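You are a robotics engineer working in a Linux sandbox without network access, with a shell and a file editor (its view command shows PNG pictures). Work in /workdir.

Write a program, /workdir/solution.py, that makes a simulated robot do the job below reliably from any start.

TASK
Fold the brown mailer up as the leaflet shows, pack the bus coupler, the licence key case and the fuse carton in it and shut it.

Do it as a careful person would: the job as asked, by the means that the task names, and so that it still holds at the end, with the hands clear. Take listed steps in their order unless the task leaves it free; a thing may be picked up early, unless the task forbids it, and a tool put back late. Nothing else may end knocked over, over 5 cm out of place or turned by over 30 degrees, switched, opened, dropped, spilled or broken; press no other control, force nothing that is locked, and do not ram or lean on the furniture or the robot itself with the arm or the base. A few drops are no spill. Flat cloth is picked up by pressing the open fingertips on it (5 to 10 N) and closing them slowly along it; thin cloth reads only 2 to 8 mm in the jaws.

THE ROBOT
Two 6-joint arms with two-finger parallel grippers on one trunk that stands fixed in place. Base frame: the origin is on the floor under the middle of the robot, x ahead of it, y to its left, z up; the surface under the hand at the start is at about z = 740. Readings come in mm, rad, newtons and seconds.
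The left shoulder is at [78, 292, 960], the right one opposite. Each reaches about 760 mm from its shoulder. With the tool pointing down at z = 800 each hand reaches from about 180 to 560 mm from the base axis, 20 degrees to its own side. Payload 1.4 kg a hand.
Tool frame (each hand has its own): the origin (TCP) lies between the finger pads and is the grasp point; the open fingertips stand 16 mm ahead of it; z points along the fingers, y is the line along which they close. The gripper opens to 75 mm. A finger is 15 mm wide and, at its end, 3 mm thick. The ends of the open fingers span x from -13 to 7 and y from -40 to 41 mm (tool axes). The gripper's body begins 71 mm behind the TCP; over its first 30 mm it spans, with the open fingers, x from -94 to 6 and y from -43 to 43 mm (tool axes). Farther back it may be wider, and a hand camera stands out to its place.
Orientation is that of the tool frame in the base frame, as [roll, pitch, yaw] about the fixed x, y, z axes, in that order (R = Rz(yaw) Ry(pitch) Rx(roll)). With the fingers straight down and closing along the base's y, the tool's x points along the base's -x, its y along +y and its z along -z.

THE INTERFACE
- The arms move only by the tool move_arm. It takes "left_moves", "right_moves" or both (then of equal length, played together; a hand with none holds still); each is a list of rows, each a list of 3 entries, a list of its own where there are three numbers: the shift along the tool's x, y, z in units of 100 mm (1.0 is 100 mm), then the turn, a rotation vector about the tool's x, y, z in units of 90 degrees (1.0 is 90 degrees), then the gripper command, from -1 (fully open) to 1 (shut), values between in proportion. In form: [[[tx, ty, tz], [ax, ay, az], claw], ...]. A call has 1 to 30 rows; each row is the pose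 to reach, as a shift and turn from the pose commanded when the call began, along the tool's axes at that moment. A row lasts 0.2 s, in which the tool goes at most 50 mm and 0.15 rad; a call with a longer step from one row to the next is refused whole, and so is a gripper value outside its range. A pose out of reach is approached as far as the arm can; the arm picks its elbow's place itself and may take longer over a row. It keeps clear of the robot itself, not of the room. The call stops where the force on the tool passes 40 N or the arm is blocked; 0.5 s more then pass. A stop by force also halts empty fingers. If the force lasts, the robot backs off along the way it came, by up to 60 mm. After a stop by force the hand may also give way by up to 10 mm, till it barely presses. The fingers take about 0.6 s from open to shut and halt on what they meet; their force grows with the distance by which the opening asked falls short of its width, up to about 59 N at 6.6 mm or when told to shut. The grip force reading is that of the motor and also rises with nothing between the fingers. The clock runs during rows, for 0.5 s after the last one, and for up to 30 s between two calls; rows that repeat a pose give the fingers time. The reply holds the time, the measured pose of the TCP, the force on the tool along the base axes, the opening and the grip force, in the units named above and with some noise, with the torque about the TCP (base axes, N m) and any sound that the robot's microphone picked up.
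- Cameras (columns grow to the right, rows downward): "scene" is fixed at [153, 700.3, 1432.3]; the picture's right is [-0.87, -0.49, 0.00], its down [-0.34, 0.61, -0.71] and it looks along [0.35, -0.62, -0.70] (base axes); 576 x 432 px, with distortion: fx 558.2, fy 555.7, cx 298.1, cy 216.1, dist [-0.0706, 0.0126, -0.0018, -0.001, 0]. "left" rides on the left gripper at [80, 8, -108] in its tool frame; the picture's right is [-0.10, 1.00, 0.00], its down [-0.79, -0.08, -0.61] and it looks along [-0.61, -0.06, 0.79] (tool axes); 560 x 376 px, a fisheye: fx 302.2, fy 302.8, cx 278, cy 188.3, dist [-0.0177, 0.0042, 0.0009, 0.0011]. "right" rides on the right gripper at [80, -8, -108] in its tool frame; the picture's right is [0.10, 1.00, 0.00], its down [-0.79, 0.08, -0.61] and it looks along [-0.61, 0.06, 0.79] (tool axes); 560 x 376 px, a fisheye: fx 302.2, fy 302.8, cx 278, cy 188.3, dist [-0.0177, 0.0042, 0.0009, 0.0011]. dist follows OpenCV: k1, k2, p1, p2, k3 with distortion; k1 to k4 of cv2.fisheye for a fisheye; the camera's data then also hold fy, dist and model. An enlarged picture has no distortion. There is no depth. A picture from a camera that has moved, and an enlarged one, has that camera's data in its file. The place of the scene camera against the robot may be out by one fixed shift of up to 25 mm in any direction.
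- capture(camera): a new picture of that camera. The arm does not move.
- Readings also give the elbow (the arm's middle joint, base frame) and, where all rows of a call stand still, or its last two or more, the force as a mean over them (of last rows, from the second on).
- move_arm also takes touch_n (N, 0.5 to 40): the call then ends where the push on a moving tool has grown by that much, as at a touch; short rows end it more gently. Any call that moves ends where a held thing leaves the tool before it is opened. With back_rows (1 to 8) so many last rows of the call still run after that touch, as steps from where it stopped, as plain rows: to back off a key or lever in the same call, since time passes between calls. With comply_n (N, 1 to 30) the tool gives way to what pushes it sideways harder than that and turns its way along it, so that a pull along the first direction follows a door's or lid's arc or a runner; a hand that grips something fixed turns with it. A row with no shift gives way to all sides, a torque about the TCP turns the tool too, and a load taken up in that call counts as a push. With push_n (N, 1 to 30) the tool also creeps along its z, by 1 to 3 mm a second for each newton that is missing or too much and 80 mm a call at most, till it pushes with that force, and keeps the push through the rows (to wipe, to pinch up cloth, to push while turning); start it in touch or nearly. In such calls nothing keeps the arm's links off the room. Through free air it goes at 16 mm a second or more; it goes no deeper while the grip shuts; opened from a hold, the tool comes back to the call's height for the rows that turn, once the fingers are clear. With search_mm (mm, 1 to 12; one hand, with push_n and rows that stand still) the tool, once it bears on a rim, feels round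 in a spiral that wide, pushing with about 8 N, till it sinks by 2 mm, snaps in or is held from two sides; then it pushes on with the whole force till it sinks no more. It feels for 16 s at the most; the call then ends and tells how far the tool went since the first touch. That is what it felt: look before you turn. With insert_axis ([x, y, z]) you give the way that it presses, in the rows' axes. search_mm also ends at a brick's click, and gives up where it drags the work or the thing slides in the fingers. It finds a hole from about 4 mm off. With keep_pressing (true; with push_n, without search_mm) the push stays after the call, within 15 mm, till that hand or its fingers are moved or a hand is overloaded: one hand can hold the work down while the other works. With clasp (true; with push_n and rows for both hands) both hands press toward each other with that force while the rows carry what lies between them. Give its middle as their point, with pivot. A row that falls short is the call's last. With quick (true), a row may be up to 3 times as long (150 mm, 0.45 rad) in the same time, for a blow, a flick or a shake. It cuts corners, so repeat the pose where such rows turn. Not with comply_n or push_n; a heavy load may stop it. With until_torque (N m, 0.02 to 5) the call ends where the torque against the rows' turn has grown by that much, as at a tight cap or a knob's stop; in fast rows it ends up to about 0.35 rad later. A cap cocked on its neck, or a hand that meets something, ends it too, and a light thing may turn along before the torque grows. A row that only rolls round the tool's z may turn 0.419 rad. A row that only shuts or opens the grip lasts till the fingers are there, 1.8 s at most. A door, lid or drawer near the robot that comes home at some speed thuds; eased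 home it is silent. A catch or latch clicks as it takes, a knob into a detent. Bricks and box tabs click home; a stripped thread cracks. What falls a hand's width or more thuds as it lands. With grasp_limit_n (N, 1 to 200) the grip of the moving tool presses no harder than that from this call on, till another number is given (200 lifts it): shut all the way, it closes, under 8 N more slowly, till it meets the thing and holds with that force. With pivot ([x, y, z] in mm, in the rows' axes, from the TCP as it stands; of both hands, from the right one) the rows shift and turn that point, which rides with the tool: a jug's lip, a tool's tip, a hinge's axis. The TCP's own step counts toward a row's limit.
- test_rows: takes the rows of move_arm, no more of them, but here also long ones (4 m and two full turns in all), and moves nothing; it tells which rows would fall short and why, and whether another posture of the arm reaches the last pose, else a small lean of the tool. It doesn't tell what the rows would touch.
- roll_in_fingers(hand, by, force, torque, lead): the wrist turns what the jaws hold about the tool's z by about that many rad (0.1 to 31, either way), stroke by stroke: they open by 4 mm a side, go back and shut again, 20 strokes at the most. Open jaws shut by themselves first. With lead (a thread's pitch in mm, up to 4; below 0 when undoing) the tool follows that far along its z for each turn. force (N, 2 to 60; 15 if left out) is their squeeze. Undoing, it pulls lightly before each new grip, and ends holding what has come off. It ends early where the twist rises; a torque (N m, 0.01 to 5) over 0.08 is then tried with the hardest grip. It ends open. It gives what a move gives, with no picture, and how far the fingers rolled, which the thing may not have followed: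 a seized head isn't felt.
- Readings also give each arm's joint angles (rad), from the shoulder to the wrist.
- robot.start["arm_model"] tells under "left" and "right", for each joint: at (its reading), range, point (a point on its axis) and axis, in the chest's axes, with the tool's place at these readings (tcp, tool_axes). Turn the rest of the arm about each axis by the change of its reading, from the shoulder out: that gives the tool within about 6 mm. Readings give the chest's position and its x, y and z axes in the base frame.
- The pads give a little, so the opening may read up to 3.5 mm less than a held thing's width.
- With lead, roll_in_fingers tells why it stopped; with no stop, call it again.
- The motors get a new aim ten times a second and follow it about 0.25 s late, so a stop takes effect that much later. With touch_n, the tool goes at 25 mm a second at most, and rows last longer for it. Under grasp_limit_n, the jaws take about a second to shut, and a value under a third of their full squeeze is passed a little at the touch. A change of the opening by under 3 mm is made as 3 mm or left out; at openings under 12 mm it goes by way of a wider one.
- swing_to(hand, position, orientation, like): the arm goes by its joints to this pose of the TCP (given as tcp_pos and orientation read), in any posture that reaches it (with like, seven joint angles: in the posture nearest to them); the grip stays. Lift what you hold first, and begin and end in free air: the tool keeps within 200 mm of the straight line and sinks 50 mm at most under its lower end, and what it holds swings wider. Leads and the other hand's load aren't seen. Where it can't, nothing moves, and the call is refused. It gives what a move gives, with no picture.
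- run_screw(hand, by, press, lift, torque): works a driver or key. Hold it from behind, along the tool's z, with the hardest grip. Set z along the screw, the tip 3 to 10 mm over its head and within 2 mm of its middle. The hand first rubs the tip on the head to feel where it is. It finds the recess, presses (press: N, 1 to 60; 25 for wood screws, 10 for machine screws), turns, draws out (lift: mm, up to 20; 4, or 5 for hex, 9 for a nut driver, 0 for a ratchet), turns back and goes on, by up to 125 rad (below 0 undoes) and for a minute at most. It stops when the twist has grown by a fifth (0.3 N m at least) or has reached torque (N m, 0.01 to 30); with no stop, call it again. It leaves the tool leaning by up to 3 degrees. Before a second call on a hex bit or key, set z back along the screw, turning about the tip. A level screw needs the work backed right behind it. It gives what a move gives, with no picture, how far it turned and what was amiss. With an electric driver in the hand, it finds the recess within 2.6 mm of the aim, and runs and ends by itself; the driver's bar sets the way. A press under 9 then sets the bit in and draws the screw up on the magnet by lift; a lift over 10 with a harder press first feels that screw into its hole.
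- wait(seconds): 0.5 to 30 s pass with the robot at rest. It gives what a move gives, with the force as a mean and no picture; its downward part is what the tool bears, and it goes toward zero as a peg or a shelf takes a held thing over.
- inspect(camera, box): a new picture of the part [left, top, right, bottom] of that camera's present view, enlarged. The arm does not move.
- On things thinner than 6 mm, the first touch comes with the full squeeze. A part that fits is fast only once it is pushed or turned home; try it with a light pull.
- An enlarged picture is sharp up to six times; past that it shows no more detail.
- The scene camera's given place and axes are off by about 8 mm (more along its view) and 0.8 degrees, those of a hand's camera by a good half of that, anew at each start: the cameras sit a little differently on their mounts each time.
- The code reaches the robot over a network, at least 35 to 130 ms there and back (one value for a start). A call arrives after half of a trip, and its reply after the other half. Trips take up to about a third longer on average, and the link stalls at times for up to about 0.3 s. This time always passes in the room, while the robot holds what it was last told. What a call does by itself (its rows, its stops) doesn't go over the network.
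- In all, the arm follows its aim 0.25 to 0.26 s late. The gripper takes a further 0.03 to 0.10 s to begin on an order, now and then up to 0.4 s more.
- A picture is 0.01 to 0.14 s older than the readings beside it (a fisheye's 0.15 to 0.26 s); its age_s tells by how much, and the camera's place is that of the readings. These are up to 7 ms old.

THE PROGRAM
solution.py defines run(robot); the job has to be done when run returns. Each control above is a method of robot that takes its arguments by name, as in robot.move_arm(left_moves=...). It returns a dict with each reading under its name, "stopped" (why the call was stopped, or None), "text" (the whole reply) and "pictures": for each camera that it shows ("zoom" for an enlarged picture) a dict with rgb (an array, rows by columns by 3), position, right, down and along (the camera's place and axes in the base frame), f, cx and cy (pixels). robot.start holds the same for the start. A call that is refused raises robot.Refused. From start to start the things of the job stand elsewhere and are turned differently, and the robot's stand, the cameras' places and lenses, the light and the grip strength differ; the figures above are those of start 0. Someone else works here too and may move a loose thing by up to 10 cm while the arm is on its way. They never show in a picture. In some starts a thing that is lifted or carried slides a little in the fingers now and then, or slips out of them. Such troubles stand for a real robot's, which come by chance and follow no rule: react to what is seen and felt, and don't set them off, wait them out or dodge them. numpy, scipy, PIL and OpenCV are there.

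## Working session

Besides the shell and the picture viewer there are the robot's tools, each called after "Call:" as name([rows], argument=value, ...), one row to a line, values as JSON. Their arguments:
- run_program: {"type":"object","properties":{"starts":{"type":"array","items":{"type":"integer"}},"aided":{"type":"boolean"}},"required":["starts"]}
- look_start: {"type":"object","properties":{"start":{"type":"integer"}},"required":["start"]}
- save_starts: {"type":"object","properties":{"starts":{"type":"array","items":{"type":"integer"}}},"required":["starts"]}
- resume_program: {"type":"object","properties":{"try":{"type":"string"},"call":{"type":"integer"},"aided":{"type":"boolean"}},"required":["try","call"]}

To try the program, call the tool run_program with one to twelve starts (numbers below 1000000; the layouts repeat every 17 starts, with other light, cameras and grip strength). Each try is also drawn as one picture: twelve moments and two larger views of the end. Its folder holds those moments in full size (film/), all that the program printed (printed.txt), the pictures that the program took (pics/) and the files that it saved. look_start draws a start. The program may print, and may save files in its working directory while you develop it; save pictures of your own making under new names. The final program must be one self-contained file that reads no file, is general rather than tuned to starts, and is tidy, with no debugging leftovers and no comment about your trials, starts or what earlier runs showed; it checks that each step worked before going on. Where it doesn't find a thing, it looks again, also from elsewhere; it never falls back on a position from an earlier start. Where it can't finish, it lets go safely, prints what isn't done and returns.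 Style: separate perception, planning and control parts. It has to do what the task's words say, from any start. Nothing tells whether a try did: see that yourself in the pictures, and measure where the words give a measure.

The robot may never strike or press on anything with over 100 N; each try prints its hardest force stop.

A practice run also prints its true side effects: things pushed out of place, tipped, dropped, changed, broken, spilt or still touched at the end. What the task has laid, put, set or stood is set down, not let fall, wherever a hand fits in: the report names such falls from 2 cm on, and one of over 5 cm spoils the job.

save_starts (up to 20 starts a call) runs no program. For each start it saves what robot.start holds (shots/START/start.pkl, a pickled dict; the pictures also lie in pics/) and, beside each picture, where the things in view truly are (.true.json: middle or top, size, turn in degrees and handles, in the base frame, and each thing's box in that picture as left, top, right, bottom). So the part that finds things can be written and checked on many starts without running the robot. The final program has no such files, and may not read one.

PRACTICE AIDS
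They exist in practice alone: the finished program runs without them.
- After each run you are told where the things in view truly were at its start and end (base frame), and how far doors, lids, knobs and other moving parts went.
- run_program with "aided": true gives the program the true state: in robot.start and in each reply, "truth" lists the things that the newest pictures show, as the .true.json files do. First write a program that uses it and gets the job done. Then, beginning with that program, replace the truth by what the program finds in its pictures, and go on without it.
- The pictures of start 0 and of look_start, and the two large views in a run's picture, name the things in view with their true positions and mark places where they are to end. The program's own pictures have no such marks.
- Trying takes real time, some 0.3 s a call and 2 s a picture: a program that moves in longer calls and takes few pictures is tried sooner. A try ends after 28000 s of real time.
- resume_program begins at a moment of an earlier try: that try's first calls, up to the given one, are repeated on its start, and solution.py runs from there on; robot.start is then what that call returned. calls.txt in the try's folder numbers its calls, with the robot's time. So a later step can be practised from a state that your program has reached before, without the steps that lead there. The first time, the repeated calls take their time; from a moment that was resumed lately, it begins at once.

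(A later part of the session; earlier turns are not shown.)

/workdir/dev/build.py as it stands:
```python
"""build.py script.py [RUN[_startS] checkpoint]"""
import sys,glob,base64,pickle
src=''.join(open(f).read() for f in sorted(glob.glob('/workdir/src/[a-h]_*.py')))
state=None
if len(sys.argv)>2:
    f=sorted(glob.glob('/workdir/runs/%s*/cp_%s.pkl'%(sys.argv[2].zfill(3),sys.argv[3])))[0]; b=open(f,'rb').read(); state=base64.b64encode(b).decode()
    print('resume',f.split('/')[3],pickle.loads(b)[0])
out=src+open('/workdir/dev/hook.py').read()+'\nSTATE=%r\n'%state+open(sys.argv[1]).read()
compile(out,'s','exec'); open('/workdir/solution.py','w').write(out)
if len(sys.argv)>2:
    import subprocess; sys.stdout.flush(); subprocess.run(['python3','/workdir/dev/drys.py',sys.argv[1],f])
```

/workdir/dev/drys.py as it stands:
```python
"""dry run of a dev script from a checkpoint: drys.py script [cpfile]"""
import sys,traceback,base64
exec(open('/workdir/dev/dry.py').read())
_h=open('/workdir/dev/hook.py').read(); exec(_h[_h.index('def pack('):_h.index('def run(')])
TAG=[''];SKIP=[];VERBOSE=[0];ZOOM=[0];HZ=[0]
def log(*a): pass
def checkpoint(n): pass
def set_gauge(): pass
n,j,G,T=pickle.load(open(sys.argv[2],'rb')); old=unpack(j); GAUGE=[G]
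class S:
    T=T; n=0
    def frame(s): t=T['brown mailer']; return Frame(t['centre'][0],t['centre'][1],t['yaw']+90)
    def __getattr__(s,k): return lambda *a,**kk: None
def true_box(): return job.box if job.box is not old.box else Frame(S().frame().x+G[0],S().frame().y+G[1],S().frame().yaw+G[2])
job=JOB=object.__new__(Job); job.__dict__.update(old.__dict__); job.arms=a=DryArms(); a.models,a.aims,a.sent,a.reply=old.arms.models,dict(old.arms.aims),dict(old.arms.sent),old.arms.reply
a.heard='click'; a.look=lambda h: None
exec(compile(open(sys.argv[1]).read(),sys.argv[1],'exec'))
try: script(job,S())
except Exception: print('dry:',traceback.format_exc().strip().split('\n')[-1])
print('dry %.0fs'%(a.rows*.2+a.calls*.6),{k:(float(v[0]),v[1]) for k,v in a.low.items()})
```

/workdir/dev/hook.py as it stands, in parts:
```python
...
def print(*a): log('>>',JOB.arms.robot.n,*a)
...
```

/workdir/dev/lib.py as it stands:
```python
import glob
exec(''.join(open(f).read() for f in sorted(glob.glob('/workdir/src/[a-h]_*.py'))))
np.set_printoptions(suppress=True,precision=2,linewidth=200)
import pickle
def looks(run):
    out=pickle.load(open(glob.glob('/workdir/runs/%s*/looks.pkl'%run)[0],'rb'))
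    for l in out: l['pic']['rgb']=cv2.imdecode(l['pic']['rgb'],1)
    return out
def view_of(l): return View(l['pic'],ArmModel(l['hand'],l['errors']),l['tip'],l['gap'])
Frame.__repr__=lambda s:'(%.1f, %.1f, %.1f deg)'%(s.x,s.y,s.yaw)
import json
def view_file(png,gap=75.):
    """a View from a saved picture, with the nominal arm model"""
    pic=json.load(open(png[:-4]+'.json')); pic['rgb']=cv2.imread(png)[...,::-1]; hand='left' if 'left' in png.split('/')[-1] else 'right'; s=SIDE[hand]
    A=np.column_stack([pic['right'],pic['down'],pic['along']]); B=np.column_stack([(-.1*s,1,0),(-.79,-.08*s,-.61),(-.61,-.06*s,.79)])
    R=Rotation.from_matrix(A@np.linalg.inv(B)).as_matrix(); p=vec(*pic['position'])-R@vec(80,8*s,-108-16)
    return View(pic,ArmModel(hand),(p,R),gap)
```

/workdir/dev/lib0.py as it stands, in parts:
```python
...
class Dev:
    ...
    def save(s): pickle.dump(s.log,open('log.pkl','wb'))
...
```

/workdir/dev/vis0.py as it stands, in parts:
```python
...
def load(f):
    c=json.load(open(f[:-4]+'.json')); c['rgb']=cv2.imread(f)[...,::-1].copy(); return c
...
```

View /workdir/tmp/a.png

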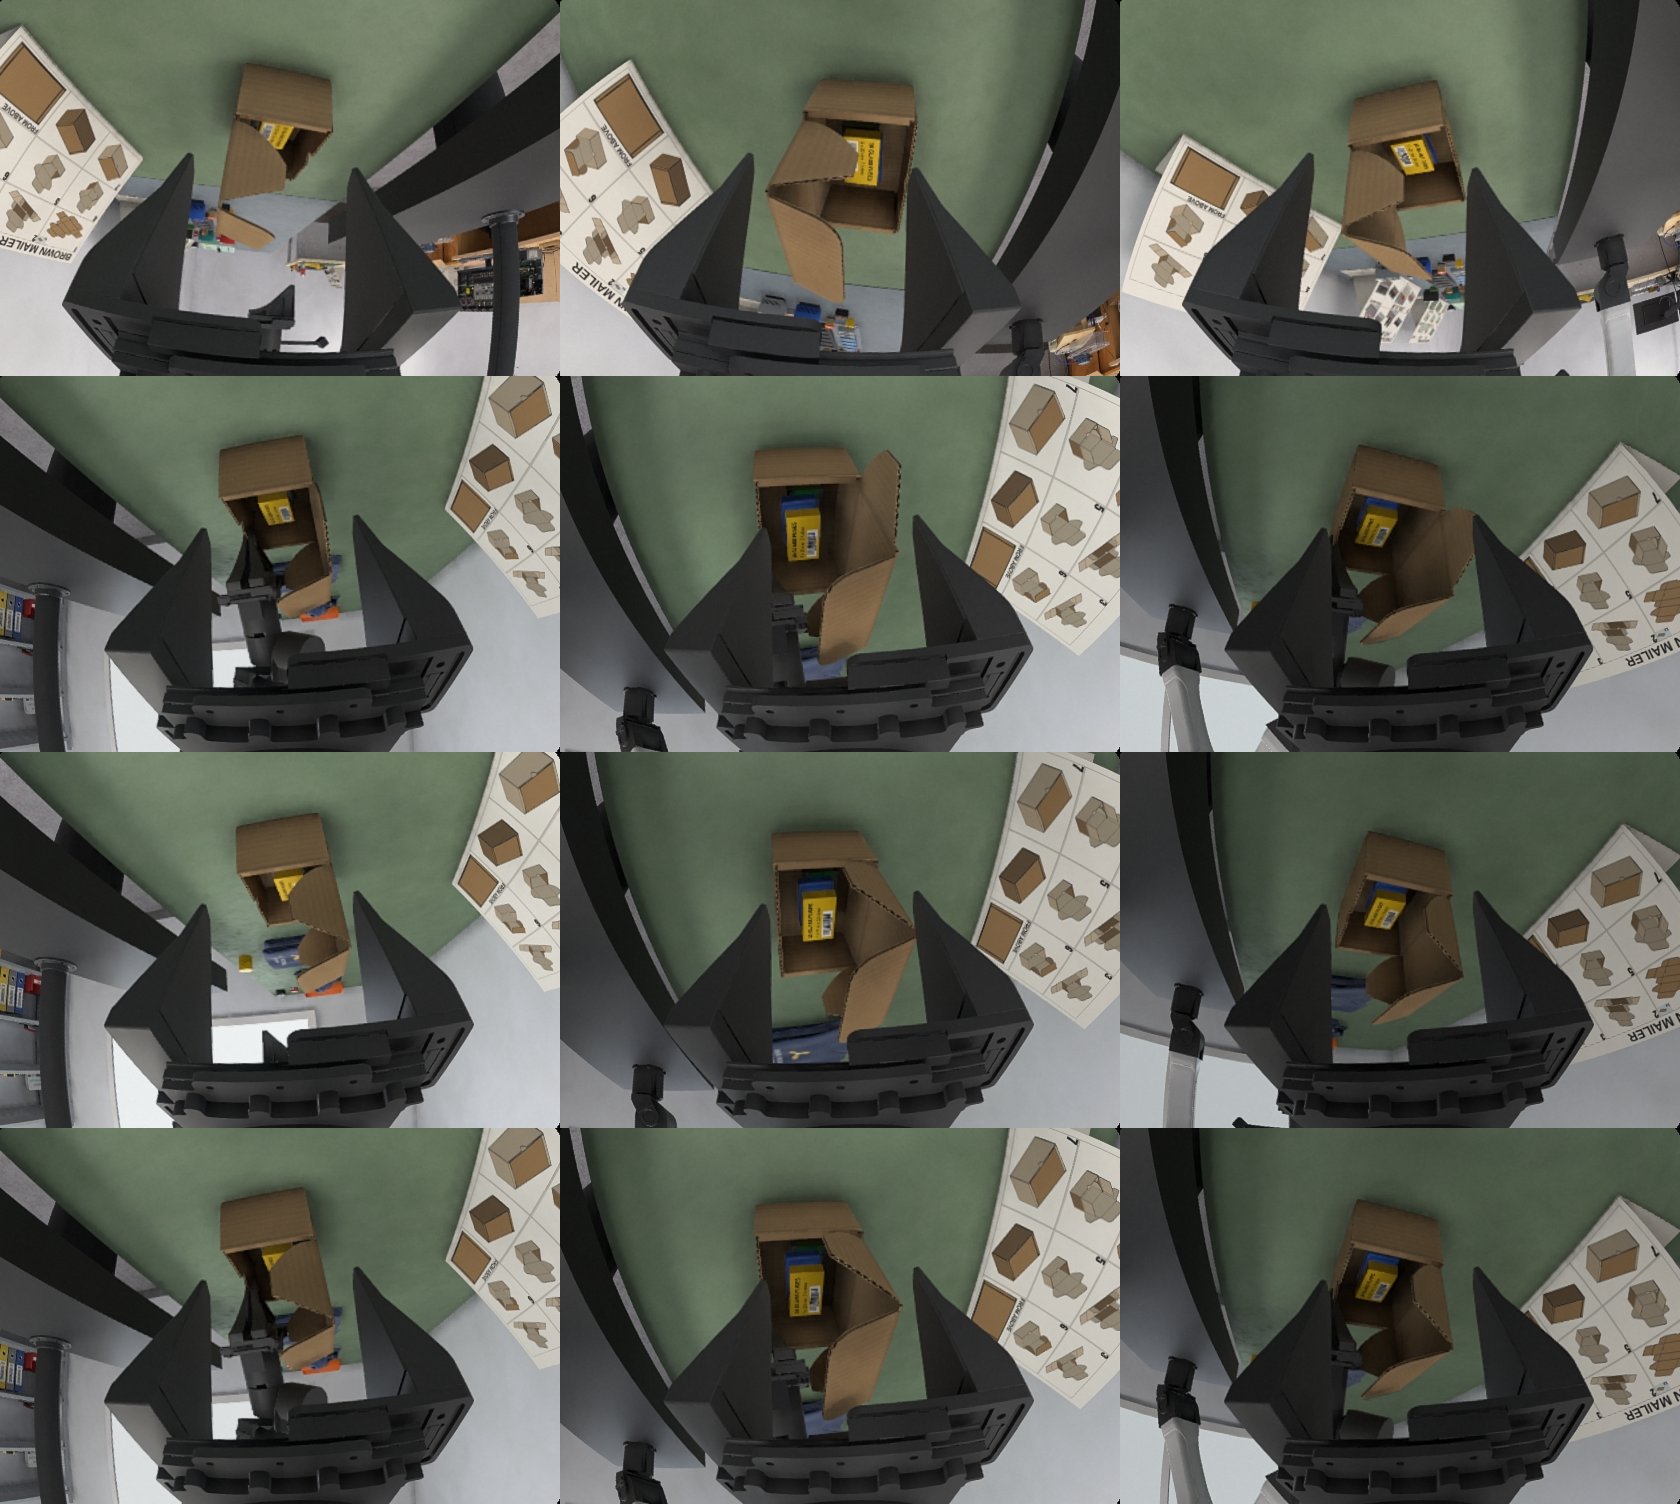

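```bash
cd /workdir; cat dev/s2.py; cat dev/hook.py; cat dev/lg.py; cat dev/s7.py; cat tmp/mk7.py; cd dev; python3 build.py s2.py
```

```text
def script(job,spy): stages(job,spy,ALL)

# ---------------- dev harness
import pickle,base64,builtins,traceback
np.set_printoptions(suppress=True,precision=1,linewidth=220)
_out=open('out.txt','w')
def log(*a): builtins.print(*a,file=_out,flush=True)
SHORT={'front wall':'F','back wall':'B','lid':'L','tuck flap':'T'}
SKIP=[]
class Spy:
    def __init__(s,robot,n=0): s.r=robot; s.n=n; s.start=robot.start; s.T={}; s.scene=None; s.take(robot.start); s.L=[]
    def take(s,r):
        for t in r.get('truth',[]): s.T[t['name']]=t
        s.fresh={t['name'] for t in r.get('truth',[])}
    def __getattr__(s,k):
        f=getattr(s.r,k)
        if not callable(f) or k=='Refused': return f
        def g(**a):
            r=f(**a); s.n+=1; s.take(r); s.reply=r
            if k=='move_arm': s.L.append((s.n,{k:v for k,v in r.items() if k!='pictures'}))
            return r
        return g
    def angles(s,skip=SKIP):
        return ' '.join('%s=%.0f'%(SHORT.get(n[13:],''.join(w[0] for w in n.split()[2:])),t['now']) for n,t in sorted(s.T.items()) if 'now' in t and abs(t['now'])>1.5 and n in s.fresh and not any(k in n for k in skip))
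    def frame(s):
        t=s.T['brown mailer']; return Frame(t['centre'][0],t['centre'][1],t['yaw']+90)
    def zoom(s,p,half):
        if s.scene is None: s.scene=s.capture(camera='scene')['pictures']['scene']
        c=s.scene; d=np.asarray(p)-c['position']; z=d@c['along']; x,y=d@c['right']/z,d@c['down']/z
        k=1+c['dist'][0]*(x*x+y*y); u,v=c['cx']+c['f']*x*k,c['cy']+c['fy']*y*k; w=half*c['f']/z
        H,W=c['rgb'].shape[:2]; u=np.clip(u,w,W-w); v=np.clip(v,w*.75,H-w*.75)
        s.inspect(camera='scene',box=[int(u-w),int(v-w*.75),int(u+w),int(v+w*.75)])
VERBOSE=[False]; ZOOM=[None]; GAUGE=[None]; HZ=[None]
_play=Arms._play
WANT={}
def AIM(self,h,rows): return WANT[h].p
_move,_swing=Arms.move,Arms.swing
def spy_move(self,*a,**k):
    WANT.update({h:(k[h] if isinstance(k[h],Pose) else k[h][-1]) for h in HANDS if h in k}); return _move(self,*a,**k)
def spy_swing(self,*a,**k):
    WANT.update({h:k[h] for h in HANDS if h in k}); return _swing(self,*a,**k)
Arms.move,Arms.swing=spy_move,spy_swing
def spy_play(self,rows,rest,**o):
    try: _play(self,rows,rest,**o)
    finally:
        r=self.robot
        if r.L: r.L[-1][1]['cmd']={h:inverse(h,*self.sent[h])[0] for h in HANDS}
        if VERBOSE[0] and JOB.box:
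            f=JOB.box; m=r.T.get('brown mailer')
            s=' '.join('%s %s d%s F%s'%(h[0],np.round(f.to_local(self.tip(h).p)).astype(int),np.round(f.R.T@(self.tip(h).p-AIM(self,h,rows))).astype(int),np.round(f.R.T@self.push(h),1))+(' g%.0f/%.0f'%(rows[h][-1].gap,self.opening(h)) if self.opening(h)>1 else '') for h in rows)
            snd=[l for l in self.reply['text'].split('\n') if any(w in l for w in ('sound','click','hear','thud','stopped','short'))]
            log(r.n,s,'|',r.angles(),'|',m and '%s %.0f'%(np.round(f.to_local(m['centre'])).astype(int),wrap(m['yaw']+90-f.yaw))+(' tilt %s'%m['tilt'] if m['tilt'] else ''),*snd)
        if ZOOM[0] and JOB.box and min(self.tip(h).p[2] for h in rows)<TABLE_Z+ZOOM[0][2]: r.zoom(JOB.box.to_world(ZOOM[0][0]),ZOOM[0][1])
        if HZ[0]:
            h,w=HZ[0]; r.inspect(camera=h,box=[max(0,278-w),max(0,164-int(w*.75)),min(560,278+w),min(376,164+int(w*.75))]) if w else r.capture(camera=h)
Arms._play=spy_play
_look=Arms.look
LOOKS=[]; TAG=['']
def spy_look(self,hand):
    r=self.robot; v=_look(self,hand)
    LOOKS.append(dict(tag=TAG[0],n=r.n,hand=hand,pic={**r.reply['pictures'][hand],'rgb':cv2.imencode('.png',r.reply['pictures'][hand]['rgb'])[1]},tip=self.read_tip(hand),errors=self.models[hand].errors,gap=self.opening(hand),
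        other=tuple(self.tip(OTHER[hand])),T={k:dict(t) for k,t in r.T.items()},fresh=set(r.fresh),gauge=GAUGE[0],box=JOB.box and (JOB.box.x,JOB.box.y,JOB.box.yaw)))
    return v
Arms.look=spy_look
def true_box():
    """truth in the calibrated gauge"""
    t=JOB.arms.robot.frame(); g=GAUGE[0]
    return Frame(t.x+g[0],t.y+g[1],t.yaw+g[2])
def set_gauge():
    t=JOB.arms.robot.frame(); b=JOB.box; GAUGE[0]=(b.x-t.x,b.y-t.y,wrap(b.yaw-t.yaw)); log('gauge',np.array(GAUGE[0]))
def checkpoint(name):
    a=JOB.arms; r=a.robot; a.robot=None; rep=a.reply; a.reply={k:v for k,v in rep.items() if k not in('pictures','truth')}; a.heard=''
    pickle.dump((r.n,pack(JOB),GAUGE[0],r.T),open('cp_%s.pkl'%name,'wb')); a.robot=r; a.reply=rep
    log('==',name,r.n,'t=%.0f'%rep['time'])
def pack(o):
    if isinstance(o,tuple) and hasattr(o,'_fields'): return ('@t',type(o).__name__,[pack(v) for v in o])
    if isinstance(o,(list,tuple)): return ('@l',isinstance(o,list),[pack(v) for v in o])
    if isinstance(o,dict): return {k:pack(v) for k,v in o.items() if not callable(v)}
    if hasattr(o,'__dict__') and type(o).__name__ in globals(): return None if type(o).__name__=='View' else ('@o',type(o).__name__,pack(o.__dict__))
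    return o
def unpack(o):
    if isinstance(o,dict): return {k:unpack(v) for k,v in o.items()}
    if isinstance(o,tuple):
        if o[0]=='@t': return globals()[o[1]](*map(unpack,o[2]))
        if o[0]=='@l': return (list if o[1] else tuple)(map(unpack,o[2]))
        x=object.__new__(globals()[o[1]]); x.__dict__=unpack(o[2]); return x
    return o
def run(robot):
    global JOB
    spy=Spy(robot); JOB=Job(spy)
    if STATE:
        n,j,GAUGE[0],T=pickle.loads(base64.b64decode(STATE)); old=unpack(j); JOB.arms.__dict__.update({k:v for k,v in old.arms.__dict__.items() if k!='robot'})
        JOB.__dict__.update({k:v for k,v in old.__dict__.items() if k!='arms'}); spy.n=n; spy.T={**T,**spy.T}
    try: script(JOB,spy)
    except Exception: log('FAIL',spy.n,traceback.format_exc().strip().split('\n')[-1],[(f.name,f.lineno) for f in traceback.extract_tb(__import__('sys').exc_info()[2])][-5:])
    pickle.dump(spy.L,open('log.pkl','wb')); pickle.dump(LOOKS,open('looks.pkl','wb'))
def short(n): return {'front':'F','back':'B','lid':'L','tuck':'T'}.get(n,''.join(w[0] for w in n.split()))
def true_angles(spy): return {n[13:].replace('wall top','top').replace('lid wing','wing').replace(' wall','').replace(' flap',''):t['now'] for n,t in spy.T.items() if 'now' in t}
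_observe=Job.observe
def spy_observe(self,hand,creases=()):
    r=self.arms.robot; TAG[0]='obs'; v=_observe(self,hand,creases); TAG[0]=''; b=self.box; A=true_angles(r)
    t=true_box() if GAUGE[0] and r.T else b
    log('obs',r.n,hand[0],'%.0f,%.0f,%.0f'%(b.x,b.y,b.yaw),'e%.0f,%.0f,%.0f'%(b.x-t.x,b.y-t.y,wrap(b.yaw-t.yaw)),' '.join('%s%.0f/%.0f'%(short(c),self.angles[c],A.get(c,-99)) for c in dict.fromkeys(['back','front','lid',*creases])))
    return v
Job.observe=spy_observe
def print(*a): log('>>',JOB.arms.robot.n,*a)
_letgo=Job.let_go
def spy_letgo(self):
    import sys; log('let_go',self.arms.robot.n,str(sys.exc_info()[1])[:90]); _letgo(self)
Job.let_go=spy_letgo
def stages(job,spy,names):
    for n in names:
        getattr(job,n)()
        if n=='make_room':
            job.slide_blank(job.route.sideways); set_gauge(); log([len(g) for g in job.groups],job.route,job.things)
        if n=='pack_things': log(*[job.box.to_local(spy.T[k]['centre']) for k in THINGS if k in spy.T])
        checkpoint(n)
ALL='make_room raise_ends turn_in_ears roll_sides pack_things fold_flaps shut'.split()
Frame.__repr__=lambda s:'(%.1f, %.1f, %.1f deg)'%(s.x,s.y,s.yaw)
"""lg.py RUN_startS from to [checkpoint for gauge]: tips in the true box frame and crease angles per move"""
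import sys
exec(open('/workdir/dev/lib.py').read())
_h=open('/workdir/dev/hook.py').read(); exec(_h[_h.index('def pack('):_h.index('def run(')])
np.set_printoptions(precision=0)
d=glob.glob('/workdir/runs/%s*'%sys.argv[1])[0]; a,b=int(sys.argv[2]),int(sys.argv[3]); only=sys.argv[4].split(',') if len(sys.argv)>4 else None
cps=sorted(glob.glob(d+'/cp_*.pkl'))
if cps: n,j,G,T=pickle.load(open(cps[0],'rb')); models=unpack(j).arms.models
else:
    import re,base64
    n,j,G,T=pickle.loads(base64.b64decode(re.search(r"STATE='([^']*)'",open(d+'/solution.py').read()).group(1))); models=unpack(j).arms.models
SHORT={'front wall':'F','back wall':'B','lid':'L','tuck flap':'T'}
f=None; f0=None; prev={}
for n,r in pickle.load(open(d+'/log.pkl','rb')):
    T={t['name']:t for t in r.get('truth',[])}
    if 'brown mailer' in T: t=T['brown mailer']; f=Frame(t['centre'][0]+G[0],t['centre'][1]+G[1],t['yaw']+90+G[2]); tilt=t['tilt']
    if not a<=n<=b or 'cmd' not in r: continue
    f0=f0 or f; s=''
    for h in HANDS:
        R=Rotation.from_euler('xyz',r[h+'_orientation']).as_matrix(); p=vec(*r[h+'_tcp_pos'])+16*R[:,2]
        tip=models[h].true_tip(p,R)[0]; q=inverse(h,p,R)[0]; F=np.linalg.lstsq(give(h,q),r['cmd'][h]-q,rcond=None)[0]
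        if np.linalg.norm(f0.to_local(tip)[:2])<300: s+=' %s%s F%s g%.0f'%(h[0],f0.to_local(tip).astype(int),np.round(f0.R.T@F).astype(int),r[h+'_gripper_width'])
    ang=' '.join('%s=%.0f'%(k,t['now']) for k,t in sorted((SHORT.get(n_[13:],''.join(w[0] for w in n_.split()[2:])),t) for n_,t in T.items() if 'now' in t) if (abs(t['now'])>1.5 and not only) or (only and k in only))
    snd=[w for w in ('click','thud','stopped') if w in r['text']]
    print(n,s.replace('[ ','[').replace('  ',' ').replace('  ',' '),'|',ang,'|',f0.to_local(f.origin)[:2].astype(int),'%.0f'%wrap(f.yaw-f0.yaw),'tilt %s'%tilt if tilt else '',*snd)
def script(job,spy):
    a=job.arms; a.reply=spy.start; a.sent={h:forward(h,np.array(q)) for h,q in {'left': [-0.11693745622207563, -0.08658149804795434, 1.8603201171842914, 1.4353882852786657, 1.5747703577850747, -0.19804386673547378], 'right': [-0.1171584016036702, -0.11203259018401657, 1.884183287480585, 1.407190927132147, 1.5589261658531788, -0.14051702313650338]}.items()}; a.adopt(a.models); job.holder=None; spy.n=324
    a.aims={h:a.aims[h]._replace(gap=75.) for h in HANDS}
    G=globals(); bs=G['bare_share']
    def bare(view,p):
        v=bs(view,p); log('bare',spy.n,'%.2f'%v); return v
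    G['bare_share']=bare
    job.angles.update({'left outer':90,'left top':90,'left inner':90,'back':86,'right top':29,'right outer':4})
    job.box=Frame(390,-18,0)
    cr=['right outer','right top','right inner']; job.observe('right')
    job.achieve(cr,'right',lambda k:job.fold_side('right'),3,'click'); log('done')
import pickle,sys
n=int(sys.argv[1]); L=dict(pickle.load(open('/workdir/runs/092_start125/log.pkl','rb')))
cmd={h:list(map(float,q)) for h,q in L[n]['cmd'].items()}
open('/workdir/dev/s7.py','w').write('''def script(job,spy):
    a=job.arms; a.reply=spy.start; a.sent={h:forward(h,np.array(q)) for h,q in %r.items()}; a.adopt(a.models); job.holder=None; spy.n=%d
    a.aims={h:a.aims[h]._replace(gap=75.) for h in HANDS}
    G=globals(); bs=G['bare_share']
    def bare(view,p):
        v=bs(view,p); log('bare',spy.n,'%%.2f'%%v); return v
    G['bare_share']=bare
    job.angles.update({'left outer':90,'left top':90,'left inner':90,'back':86,'right top':%d,'right outer':4})
    job.box=Frame(390,-18,0)
    cr=['right outer','right top','right inner']; job.observe('right')
    job.achieve(cr,'right',lambda k:job.fold_side('right'),3,'click'); log('done')
'''%(cmd,n,int(sys.argv[2])))
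```

Call:
run_program(starts=[149,136], aided=true)

```text
start 149: the program ran to its end; ended at 1041 s after 505 calls; force stops 0; side effects: none; picture: runs/100_start149/film.png
truly, at the start (base frame, mm): brown mailer middle [463.0, 64.0, 741.0], turned 124.0 degrees; bus coupler middle [301.0, -253.0, 748.0], turned -111.0 degrees; brown mailer inside top [460.0, 62.0, 743.0], turned 124.0 degrees; licence key case middle [500.0, -251.0, 748.0], turned 60.0 degrees; fuse carton middle [461.0, 307.0, 748.0], turned 95.0 degrees; brown mailer right back ear middle [332.0, 105.0, 741.0], turned to 0.0 degrees (shut 90.0, open 0.0); brown mailer right outer wall middle [393.0, 166.0, 741.0], turned to -0.0 degrees (shut 90.0, open 0.0); brown mailer right wall top middle [371.0, 198.0, 741.0], turned to -0.0 degrees (shut 90.0, open 0.0); brown mailer right lid wing middle [263.0, 52.0, 741.0], turned to 0.0 degrees (shut 90.0, open 0.0); brown mailer right inner wall middle [350.0, 230.0, 741.0], turned to -0.0 degrees (shut 90.0, open 0.0); brown mailer left lid wing middle [380.0, -118.0, 741.0], turned to 0.0 degrees (shut 90.0, open 0.0); brown mailer tuck flap middle [253.0, -79.0, 741.0], turned to -0.0 degrees (shut 90.0, open 0.0); brown mailer back wall middle [391.0, 15.0, 741.0], turned to -0.0 degrees (shut 90.0, open 0.0); brown mailer lid middle [321.0, -33.0, 741.0], turned to -0.0 degrees (shut 90.0, open 0.0); brown mailer right front ear middle [473.0, 201.0, 741.0], turned to -0.0 degrees (shut 90.0, open 0.0); brown mailer left back ear middle [453.0, -73.0, 741.0], turned to 0.0 degrees (shut 90.0, open 0.0)
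truly, at the end (base frame, mm): brown mailer middle [399.0, 3.0, 741.0], turned -89.0 degrees; brown mailer inside top [403.0, 3.0, 743.0], turned -89.0 degrees; licence key case middle [403.0, 4.0, 767.0], turned 93.0 degrees; fuse carton middle [400.0, -5.0, 783.0], turned 92.0 degrees; folded blue t-shirt middle [395.0, -462.0, 771.0], turned -89.0 degrees; folded blue t-shirt middle [398.0, -458.0, 750.0], turned -91.0 degrees; earplugs middle [202.0, -510.0, 762.0], turned -90.0 degrees; brown mailer left wall top middle [398.0, 88.0, 813.0], turned to 89.5 degrees (shut 90.0, open 0.0); brown mailer right wall top middle [401.0, -82.0, 813.0], turned to 88.9 degrees (shut 90.0, open 0.0); brown mailer left outer wall middle [398.0, 91.0, 777.0], turned to 89.6 degrees (shut 90.0, open 0.0); brown mailer left inner wall middle [398.0, 84.0, 778.0], turned to 89.9 degrees (shut 90.0, open 0.0); brown mailer right outer wall middle [401.0, -86.0, 777.0], turned to 89.6 degrees (shut 90.0, open 0.0); brown mailer left lid wing middle [400.0, 79.0, 784.0], turned to 91.6 degrees (shut 90.0, open 0.0); brown mailer right inner wall middle [401.0, -78.0, 778.0], turned to 90.5 degrees (shut 90.0, open 0.0); brown mailer right lid wing middle [403.0, -73.0, 784.0], turned to 93.1 degrees (shut 90.0, open 0.0); brown mailer lid middle [400.0, 3.0, 810.0], turned to 91.6 degrees (shut 90.0, open 0.0)
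truly, parts that move: brown mailer right back ear turns from 90 (shut) to 0 (open) degrees: 0 at the start, -23.2 to 144.7 on the way, 89.5 at the end; brown mailer right outer wall turns from 90 (shut) to 0 (open) degrees: -0 at the start, -0 to 90.3 on the way, 89.6 at the end; brown mailer right wall top turns from 90 (shut) to 0 (open) degrees: -0 at the start, -0 to 92.4 on the way, 88.9 at the end; brown mailer right lid wing turns from 90 (shut) to 0 (open) degrees: 0 at the start, 0 to 158.7 on the way, 93.1 at the end; brown mailer right inner wall turns from 90 (shut) to 0 (open) degrees: -0 at the start, -0 to 111.5 on the way, 90.5 at the end; brown mailer left lid wing turns from 90 (shut) to 0 (open) degrees: 0 at the start, 0 to 155.3 on the way, 91.6 at the end; brown mailer tuck flap turns from 90 (shut) to 0 (open) degrees: -0 at the start, -0 to 122.9 on the way, 88.1 at the end; brown mailer back wall turns from 90 (shut) to 0 (open) degrees: -0 at the start, -0 to 145 on the way, 91.1 at the end

start 136: the program ran to its end; ended at 1059 s after 489 calls; force stops 0; side effects: none; picture: runs/100_start136/film.png
truly, at the start (base frame, mm): brown mailer middle [322.0, 86.0, 741.0], turned -57.0 degrees; bus coupler middle [506.0, -125.0, 748.0], turned 82.0 degrees; brown mailer inside top [325.0, 88.0, 743.0], turned -57.0 degrees; licence key case middle [243.0, -199.0, 748.0], turned 92.0 degrees; fuse carton middle [509.0, 365.0, 748.0], turned 171.0 degrees; brown mailer right front ear middle [308.0, -51.0, 741.0], turned to -0.0 degrees (shut 90.0, open 0.0); brown mailer front wall middle [249.0, 40.0, 741.0], turned to 0.0 degrees (shut 90.0, open 0.0); brown mailer right outer wall middle [389.0, -18.0, 741.0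], turned to -0.0 degrees (shut 90.0, open 0.0); brown mailer right wall top middle [410.0, -51.0, 741.0], turned to -0.0 degrees (shut 90.0, open 0.0); brown mailer right inner wall middle [430.0, -83.0, 741.0], turned to -0.0 degrees (shut 90.0, open 0.0); brown mailer left outer wall middle [255.0, 191.0, 741.0], turned to -0.0 degrees (shut 90.0, open 0.0); brown mailer left front ear middle [192.0, 131.0, 741.0], turned to -0.0 degrees (shut 90.0, open 0.0); brown mailer left back ear middle [336.0, 223.0, 741.0], turned to 0.0 degrees (shut 90.0, open 0.0); brown mailer left wall top middle [234.0, 223.0, 741.0], turned to -0.0 degrees (shut 90.0, open 0.0); brown mailer right back ear middle [452.0, 42.0, 741.0], turned to 0.0 degrees (shut 90.0, open 0.0); brown mailer back wall middle [395.0, 133.0, 741.0], turned to -0.0 degrees (shut 90.0, open 0.0)
truly, at the end (base frame, mm): brown mailer middle [397.0, 10.0, 741.0], turned -86.0 degrees; licence key case middle [401.0, 13.0, 767.0], turned 93.0 degrees; fuse carton middle [402.0, 6.0, 783.0], turned 94.0 degrees; folded blue t-shirt middle [394.0, -408.0, 771.0], turned -90.0 degrees; earplugs middle [202.0, -460.0, 762.0], turned -90.0 degrees; folded blue t-shirt middle [398.0, -404.0, 750.0], turned -92.0 degrees; brown mailer left wall top middle [392.0, 95.0, 813.0], turned to 88.8 degrees (shut 90.0, open 0.0); brown mailer left outer wall middle [392.0, 99.0, 777.0], turned to 89.6 degrees (shut 90.0, open 0.0); brown mailer right wall top middle [403.0, -75.0, 813.0], turned to 88.7 degrees (shut 90.0, open 0.0); brown mailer left inner wall middle [392.0, 92.0, 778.0], turned to 90.6 degrees (shut 90.0, open 0.0); brown mailer left lid wing middle [395.0, 87.0, 784.0], turned to 90.9 degrees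 (shut 90.0, open 0.0); brown mailer right outer wall middle [403.0, -78.0, 777.0], turned to 89.6 degrees (shut 90.0, open 0.0); brown mailer right inner wall middle [403.0, -71.0, 778.0], turned to 90.7 degrees (shut 90.0, open 0.0); brown mailer right lid wing middle [405.0, -66.0, 784.0], turned to 90.1 degrees (shut 90.0, open 0.0); brown mailer lid middle [398.0, 10.0, 810.0], turned to 91.6 degrees (shut 90.0, open 0.0); brown mailer front wall middle [346.0, 7.0, 777.0], turned to 89.3 degrees (shut 90.0, open 0.0)
truly, parts that move: brown mailer right front ear turns from 90 (shut) to 0 (open) degrees: -0 at the start, -8.8 to 148.5 on the way, 89.5 at the end; brown mailer front wall turns from 90 (shut) to 0 (open) degrees: 0 at the start, 0 to 139.3 on the way, 89.3 at the end; brown mailer right outer wall turns from 90 (shut) to 0 (open) degrees: -0 at the start, -0 to 90.3 on the way, 89.6 at the end; brown mailer right wall top turns from 90 (shut) to 0 (open) degrees: -0 at the start, -0 to 94.8 on the way, 88.7 at the end; brown mailer right inner wall turns from 90 (shut) to 0 (open) degrees: -0 at the start, -0 to 111.1 on the way, 90.7 at the end; brown mailer left outer wall turns from 90 (shut) to 0 (open) degrees: -0 at the start, -0 to 90.3 on the way, 89.6 at the end; brown mailer left front ear turns from 90 (shut) to 0 (open) degrees: -0 at the start, -8.8 to 154.6 on the way, 89.5 at the end; brown mailer left back ear turns from 90 (shut) to 0 (open) degrees: 0 at the start, -27.1 to 150.1 on the way, 89.5 at the end
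```

```bash
cd /workdir; cat dev/build.py; cat > dev/peek.py <<'E'
import pickle
def run(robot):
    s=robot.start
    keep={k:v for k,v in s.items() if k not in('pictures','arm_model')}
    r=robot.capture(camera='scene')
    keep['truth']=s.get('truth',[])+r.get('truth',[])
    robot.inspect(camera='scene',box=[200,110,360,230])
    for h in ('left','right'): keep['truth']+=robot.capture(camera=h).get('truth',[])
    pickle.dump(keep,open('peek.pkl','wb'))
E
cp dev/peek.py solution.py; python3 dev/lg.py 100_start149 425 465 B,L,llw,rlw,T | cut -c1-200; grep obs runs/100_start149/out.txt | tail -8
```

```text
"""build.py script.py [RUN[_startS] checkpoint]"""
import sys,glob,base64,pickle
src=''.join(open(f).read() for f in sorted(glob.glob('/workdir/src/[a-h]_*.py')))
state=None
if len(sys.argv)>2:
    f=sorted(glob.glob('/workdir/runs/%s*/cp_%s.pkl'%(sys.argv[2].zfill(3),sys.argv[3])))[0]; b=open(f,'rb').read(); state=base64.b64encode(b).decode()
    print('resume',f.split('/')[3],pickle.loads(b)[0])
out=src+open('/workdir/dev/hook.py').read()+'\nSTATE=%r\n'%state+open(sys.argv[1]).read()
compile(out,'s','exec'); open('/workdir/solution.py','w').write(out)
if len(sys.argv)>2:
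    import subprocess; sys.stdout.flush(); subprocess.run(['python3','/workdir/dev/drys.py',sys.argv[1],f])
425  l[55 64 123] F[2 1 1] g2 r[38 -41 210] F[-4 0 -3] g0 | B=86 L=5 T=19 llw=3 rlw=93 | [0 0] 0 
426  l[55 64 123] F[3 1 1] g2 r[34 -41 207] F[-4 0 -4] g0 | B=86 L=5 T=26 llw=3 rlw=93 | [0 0] -1 
427  l[55 64 123] F[2 1 1] g2 r[25 -41 200] F[-4 -1 -4] g0 | B=86 L=5 T=43 llw=3 rlw=93 | [0 0] -1 
428  l[55 64 123] F[1 1 1] g2 r[17 -41 188] F[-2 -1 -4] g0 | B=86 L=5 T=66 llw=3 rlw=93 | [0 0] 0 
429  l[53 64 123] F[0 1 1] g2 r[11 -43 171] F[0 -1 -3] g0 | B=86 L=4 T=95 llw=2 rlw=93 | [ 0 -1] 1 
430  l[51 63 123] F[-1 1 0] g2 r[16 -44 158] F[1 1 -4] g0 | B=86 L=3 T=114 llw=2 rlw=93 | [-2 -2] 1 
431  l[51 63 123] F[-1 0 0] g2 r[19 -44 154] F[2 1 -4] g0 | B=86 L=3 T=123 llw=2 rlw=93 | [-1 -1] 2 
433  l[51 64 122] F[0 0 0] g2 r[14 -43 164] F[-1 -2 0] g0 | B=86 L=3 T=107 llw=1 rlw=93 | [-1 -1] 2 
434  l[53 64 123] F[0 0 0] g2 r[11 -42 181] F[0 0 0] g0 | B=86 L=3 T=84 llw=2 rlw=93 | [-1 -1] 2 
435  l[53 64 123] F[0 0 0] g2 r[21 -42 199] F[0 0 0] g0 | B=86 L=3 T=72 llw=2 rlw=93 | [-1 -1] 2 
436  l[53 64 123] F[0 0 0] g2 r[32 -40 211] F[0 0 0] g0 | B=86 L=3 T=72 llw=1 rlw=93 | [-1 -1] 2 
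437  l[53 64 123] F[0 0 0] g2 r[ 37 -149 208] F[-1 -1 2] g0 | B=86 L=3 T=72 llw=1 rlw=93 | [ 0 -1] 2 
438  l[53 64 123] F[0 0 0] g2 | B=86 L=3 T=72 llw=1 rlw=93 | [ 0 -1] 2 
439  l[54 64 123] F[0 0 0] g40 | B=86 L=1 T=72 llw=1 rlw=93 | [ 0 -1] 2 
440  l[49 171 126] F[0 0 0] g40 | B=86 L=1 T=72 llw=1 rlw=93 | [ 0 -1] 2 
441  | llw=1 rlw=93 | [ 0 -1] 2 
442  r[ 31 -231 189] F[0 0 0] g74 | B=86 L=1 T=72 rlw=93 | [ 0 -1] 2 
444  r[ -3 -141 213] F[0 0 1] g74 | B=86 L=1 T=72 llw=1 rlw=93 | [ 0 -1] 2 
446  r[-41 -205 199] F[0 0 0] g74 | B=86 L=1 T=72 llw=1 rlw=93 | [ 0 -1] 2 
448  | llw=1 rlw=93 | [ 0 -1] 2 
449  r[-72 -145 161] F[0 1 -1] g60 | B=86 L=1 T=72 rlw=93 | [ 0 -1] 2 
450  r[-67 -42 46] F[0 0 0] g60 | B=86 L=1 rlw=93 | [ 0 -1] 2 
451  r[-58 -42 46] F[0 0 0] g2 | B=86 L=1 rlw=93 | [-3 -1] 1 
452  r[-59 -44 43] F[ 0 0 -14] g2 | B=86 L=1 rlw=93 | [-2 -1] 1 
453  l[91 174 156] F[0 0 0] g52 r[-59 -44 43] F[ 0 0 -14] g2 | B=86 L=1 llw=1 rlw=93 | [-2 -1] 1 
454  l[92 119 124] F[-1 0 0] g52 r[-59 -44 43] F[ 0 0 -14] g2 | B=86 llw=1 rlw=93 | [-2 -1] 1 
455  l[37 39 128] F[0 -2 0] g20 r[-59 -44 43] F[ 0 0 -14] g2 | L=-2 T=72 llw=155 rlw=93 | [-2 -1] 1 
457  l[37 103 125] F[0 0 0] g52 r[-59 -44 43] F[ 0 0 -14] g2 | llw=92 rlw=93 | [-2 -1] 1 
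458  l[35 160 166] F[1 0 0] g52 r[-59 -44 43] F[ 0 0 -14] g2 | B=90 L=1 llw=92 rlw=93 | [-2 -1] 1 
459  r[-59 -44 43] F[ 0 0 -14] g2 | B=90 L=1 rlw=93 | [-2 -1] 1 
460  r[-57 -42 46] F[0 0 -1] g2 | B=90 L=1 rlw=93 | [-2 -1] 1 
461  r[-67 -45 40] F[0 -1 2] g45 | B=90 L=1 rlw=93 | [-2 -1] 1 
462  r[-70 -143 158] F[0 -1 1] g45 | B=90 L=1 T=72 llw=92 rlw=93 | [-2 -1] 1 
463  | llw=92 rlw=93 | [-2 -1] 1 
464  l[-9 230 189] F[0 0 0] g75 | B=90 L=1 T=72 llw=92 | [-2 -1] 1 
obs 302 r 396,-1,-1 e-3,-0,-0 B85/84 F90/88 L-1/-0 ro87/90 rt89/90 ri89/90
obs 326 r 395,-1,-1 e-2,-1,-0 B85/84 F90/88 L-1/-0
obs 360 r 391,-2,-2 e-2,-0,-1 B85/84 F89/88 L-2/-0
obs 384 r 391,-2,-2 e-2,-0,-1 B85/84 F89/88 L-2/-0
obs 408 l 393,-1,-2 e-0,1,0 B86/84 F88/88 L-2/-0
obs 448 r 382,-1,-2 e-3,-1,-1 B87/86 F89/88 L1/1 rw90/93 T73/72
obs 470 l 382,-1,-2 e-1,-0,1 B91/90 F87/88 L0/1 lw93/92
obs 505 r 383,1,1 e-2,-0,-1 B92/91 F90/89 L85/92 T110/88
```

Call:
resume_program(try="099_start149", call=482, aided=true)

```text
start 149: the program ran to its end; ended at 976 s after 4 calls; force stops 1, the hardest at 40 N; side effects: parcel box front is still touched; parcel box lid is still touched; parcel box left dust is still touched; parcel box right dust is still touched; picture: runs/101_start149/film.png
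truly, at the start (base frame, mm): brown mailer middle [463.0, 64.0, 741.0], turned 124.0 degrees; bus coupler middle [301.0, -253.0, 748.0], turned -111.0 degrees; brown mailer inside top [460.0, 62.0, 743.0], turned 124.0 degrees; licence key case middle [500.0, -251.0, 748.0], turned 60.0 degrees; fuse carton middle [461.0, 307.0, 748.0], turned 95.0 degrees; brown mailer right back ear middle [332.0, 105.0, 741.0], turned to 0.0 degrees (shut 90.0, open 0.0); brown mailer right outer wall middle [393.0, 166.0, 741.0], turned to -0.0 degrees (shut 90.0, open 0.0); brown mailer right wall top middle [371.0, 198.0, 741.0], turned to -0.0 degrees (shut 90.0, open 0.0); brown mailer right lid wing middle [263.0, 52.0, 741.0], turned to 0.0 degrees (shut 90.0, open 0.0); brown mailer right inner wall middle [350.0, 230.0, 741.0], turned to -0.0 degrees (shut 90.0, open 0.0); brown mailer left lid wing middle [380.0, -118.0, 741.0], turned to 0.0 degrees (shut 90.0, open 0.0); brown mailer tuck flap middle [253.0, -79.0, 741.0], turned to -0.0 degrees (shut 90.0, open 0.0); brown mailer back wall middle [391.0, 15.0, 741.0], turned to -0.0 degrees (shut 90.0, open 0.0); brown mailer lid middle [321.0, -33.0, 741.0], turned to -0.0 degrees (shut 90.0, open 0.0); brown mailer right front ear middle [473.0, 201.0, 741.0], turned to -0.0 degrees (shut 90.0, open 0.0); brown mailer left back ear middle [453.0, -73.0, 741.0], turned to 0.0 degrees (shut 90.0, open 0.0)
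truly, at the end (base frame, mm): brown mailer middle [400.0, -9.0, 741.0], turned -94.0 degrees; bus coupler middle [407.0, -8.0, 751.0], turned -93.0 degrees; licence key case middle [399.0, -8.0, 767.0], turned 89.0 degrees; fuse carton middle [401.0, -19.0, 783.0], turned 87.0 degrees; brown mailer left lid wing middle [437.0, 62.0, 863.0], turned to 97.7 degrees (shut 90.0, open 0.0); brown mailer front wall middle [349.0, -6.0, 777.0], turned to 91.1 degrees (shut 90.0, open 0.0); brown mailer right wall top middle [394.0, -94.0, 812.0], turned to 90.5 degrees (shut 90.0, open 0.0); brown mailer right outer wall middle [394.0, -97.0, 777.0], turned to 89.6 degrees (shut 90.0, open 0.0); brown mailer left wall top middle [405.0, 76.0, 812.0], turned to 90.6 degrees (shut 90.0, open 0.0); brown mailer left back ear middle [436.0, 74.0, 777.0], turned to 89.4 degrees (shut 90.0, open 0.0); brown mailer lid middle [458.0, -13.0, 862.0], turned to 0.8 degrees (shut 90.0, open 0.0); brown mailer left inner wall middle [405.0, 72.0, 778.0], turned to 88.9 degrees (shut 90.0, open 0.0); brown mailer left outer wall middle [406.0, 79.0, 777.0], turned to 89.6 degrees (shut 90.0, open 0.0); brown mailer right lid wing middle [427.0, -87.0, 863.0], turned to 92.1 degrees (shut 90.0, open 0.0); brown mailer tuck flap middle [430.0, -11.0, 923.0], turned to 73.0 degrees (shut 90.0, open 0.0); brown mailer back wall middle [453.0, -12.0, 777.0], turned to 86.6 degrees (shut 90.0, open 0.0)
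truly, parts that move: brown mailer right back ear turns from 90 (shut) to 0 (open) degrees: 0 at the start, -22.9 to 144.9 on the way, 89.4 at the end; brown mailer right outer wall turns from 90 (shut) to 0 (open) degrees: -0 at the start, -0 to 90.3 on the way, 89.6 at the end; brown mailer right wall top turns from 90 (shut) to 0 (open) degrees: -0 at the start, -0 to 93.3 on the way, 90.5 at the end; brown mailer right lid wing turns from 90 (shut) to 0 (open) degrees: 0 at the start, 0 to 154.6 on the way, 92.1 at the end; brown mailer right inner wall turns from 90 (shut) to 0 (open) degrees: -0 at the start, -0 to 111.4 on the way, 89 at the end; brown mailer left lid wing turns from 90 (shut) to 0 (open) degrees: 0 at the start, 0 to 97.7 on the way, 97.7 at the end; brown mailer tuck flap turns from 90 (shut) to 0 (open) degrees: -0 at the start, -0 to 123.9 on the way, 73 at the end; brown mailer back wall turns from 90 (shut) to 0 (open) degrees: -0 at the start, -0 to 144.9 on the way, 86.6 at the end
```

```bash
cd /workdir; ls runs/101_start149/pics runs/101_start149; python3 - <<'E'
import pickle,numpy as np
k=pickle.load(open('runs/101_start149/peek.pkl','rb'))
print(k['text'][:1500])
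from PIL import Image
import os
d='runs/101_start149/pics/'
fs=sorted(f for f in os.listdir(d) if f.endswith('.png'))[-4:]
print(fs)
ims=[Image.open(d+f) for f in fs]
print([i.size for i in ims])
W=Image.new('RGB',(1400,1000))
for i,im in enumerate(ims):
    im=im.resize((700,int(700*im.size[1]/im.size[0])))
    W.paste(im,((i%2)*700,(i//2)*525))
W.save('tmp/a.png')
E
```

```text
runs/101_start149:
calls.txt
film
film.png
peek.pkl
pics
printed.txt
solution.py

runs/101_start149/pics:
536_scene.json
536_scene.png
537_zoom.json
537_zoom.png
538_left.json
538_left.png
539_right.json
539_right.png
time: 976.0
left_tcp_pos: [441.7, 70.3, 874.1]
left_orientation: [-3.02, -0.927, -1.712]
left_force: [-1.0, 8.2, 0.6]
left_moment: [0.05, -0.07, 0.0]
left_gripper_width: 21.1
left_grip_force: 0.9
left_joint angles: [0.18, 0.642, 0.0, 1.864, 0.384, 0.661, 1.794]
left_elbow: [235.1, 268.0, 1171.0]
right_tcp_pos: [343.0, -48.0, 800.8]
right_orientation: [3.108, 0.509, -1.604]
right_force: [-2.1, -1.2, 15.7]
right_moment: [0.48, -0.36, -0.49]
right_gripper_width: 2.5
right_grip_force: 51.5
right_joint angles: [0.63, 0.459, 0.0, 2.032, 0.346, 1.154, -0.852]
right_elbow: [171.0, -218.8, 1197.1]
left joints allow a turn about the tool's z of: [4.014, -0.175]
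chest position: [-0.2, 0.1, 959.9]
chest axes: [[1.0, 0.0, 0.0002], [0.0, 1.0, -0.0002], [-0.0002, 0.0002, 1.0]]
stops so far: 1, the hardest at 40 N
['536_scene.png', '537_zoom.png', '538_left.png', '539_right.png']
[(576, 432), (576, 435), (560, 376), (560, 376)]
```

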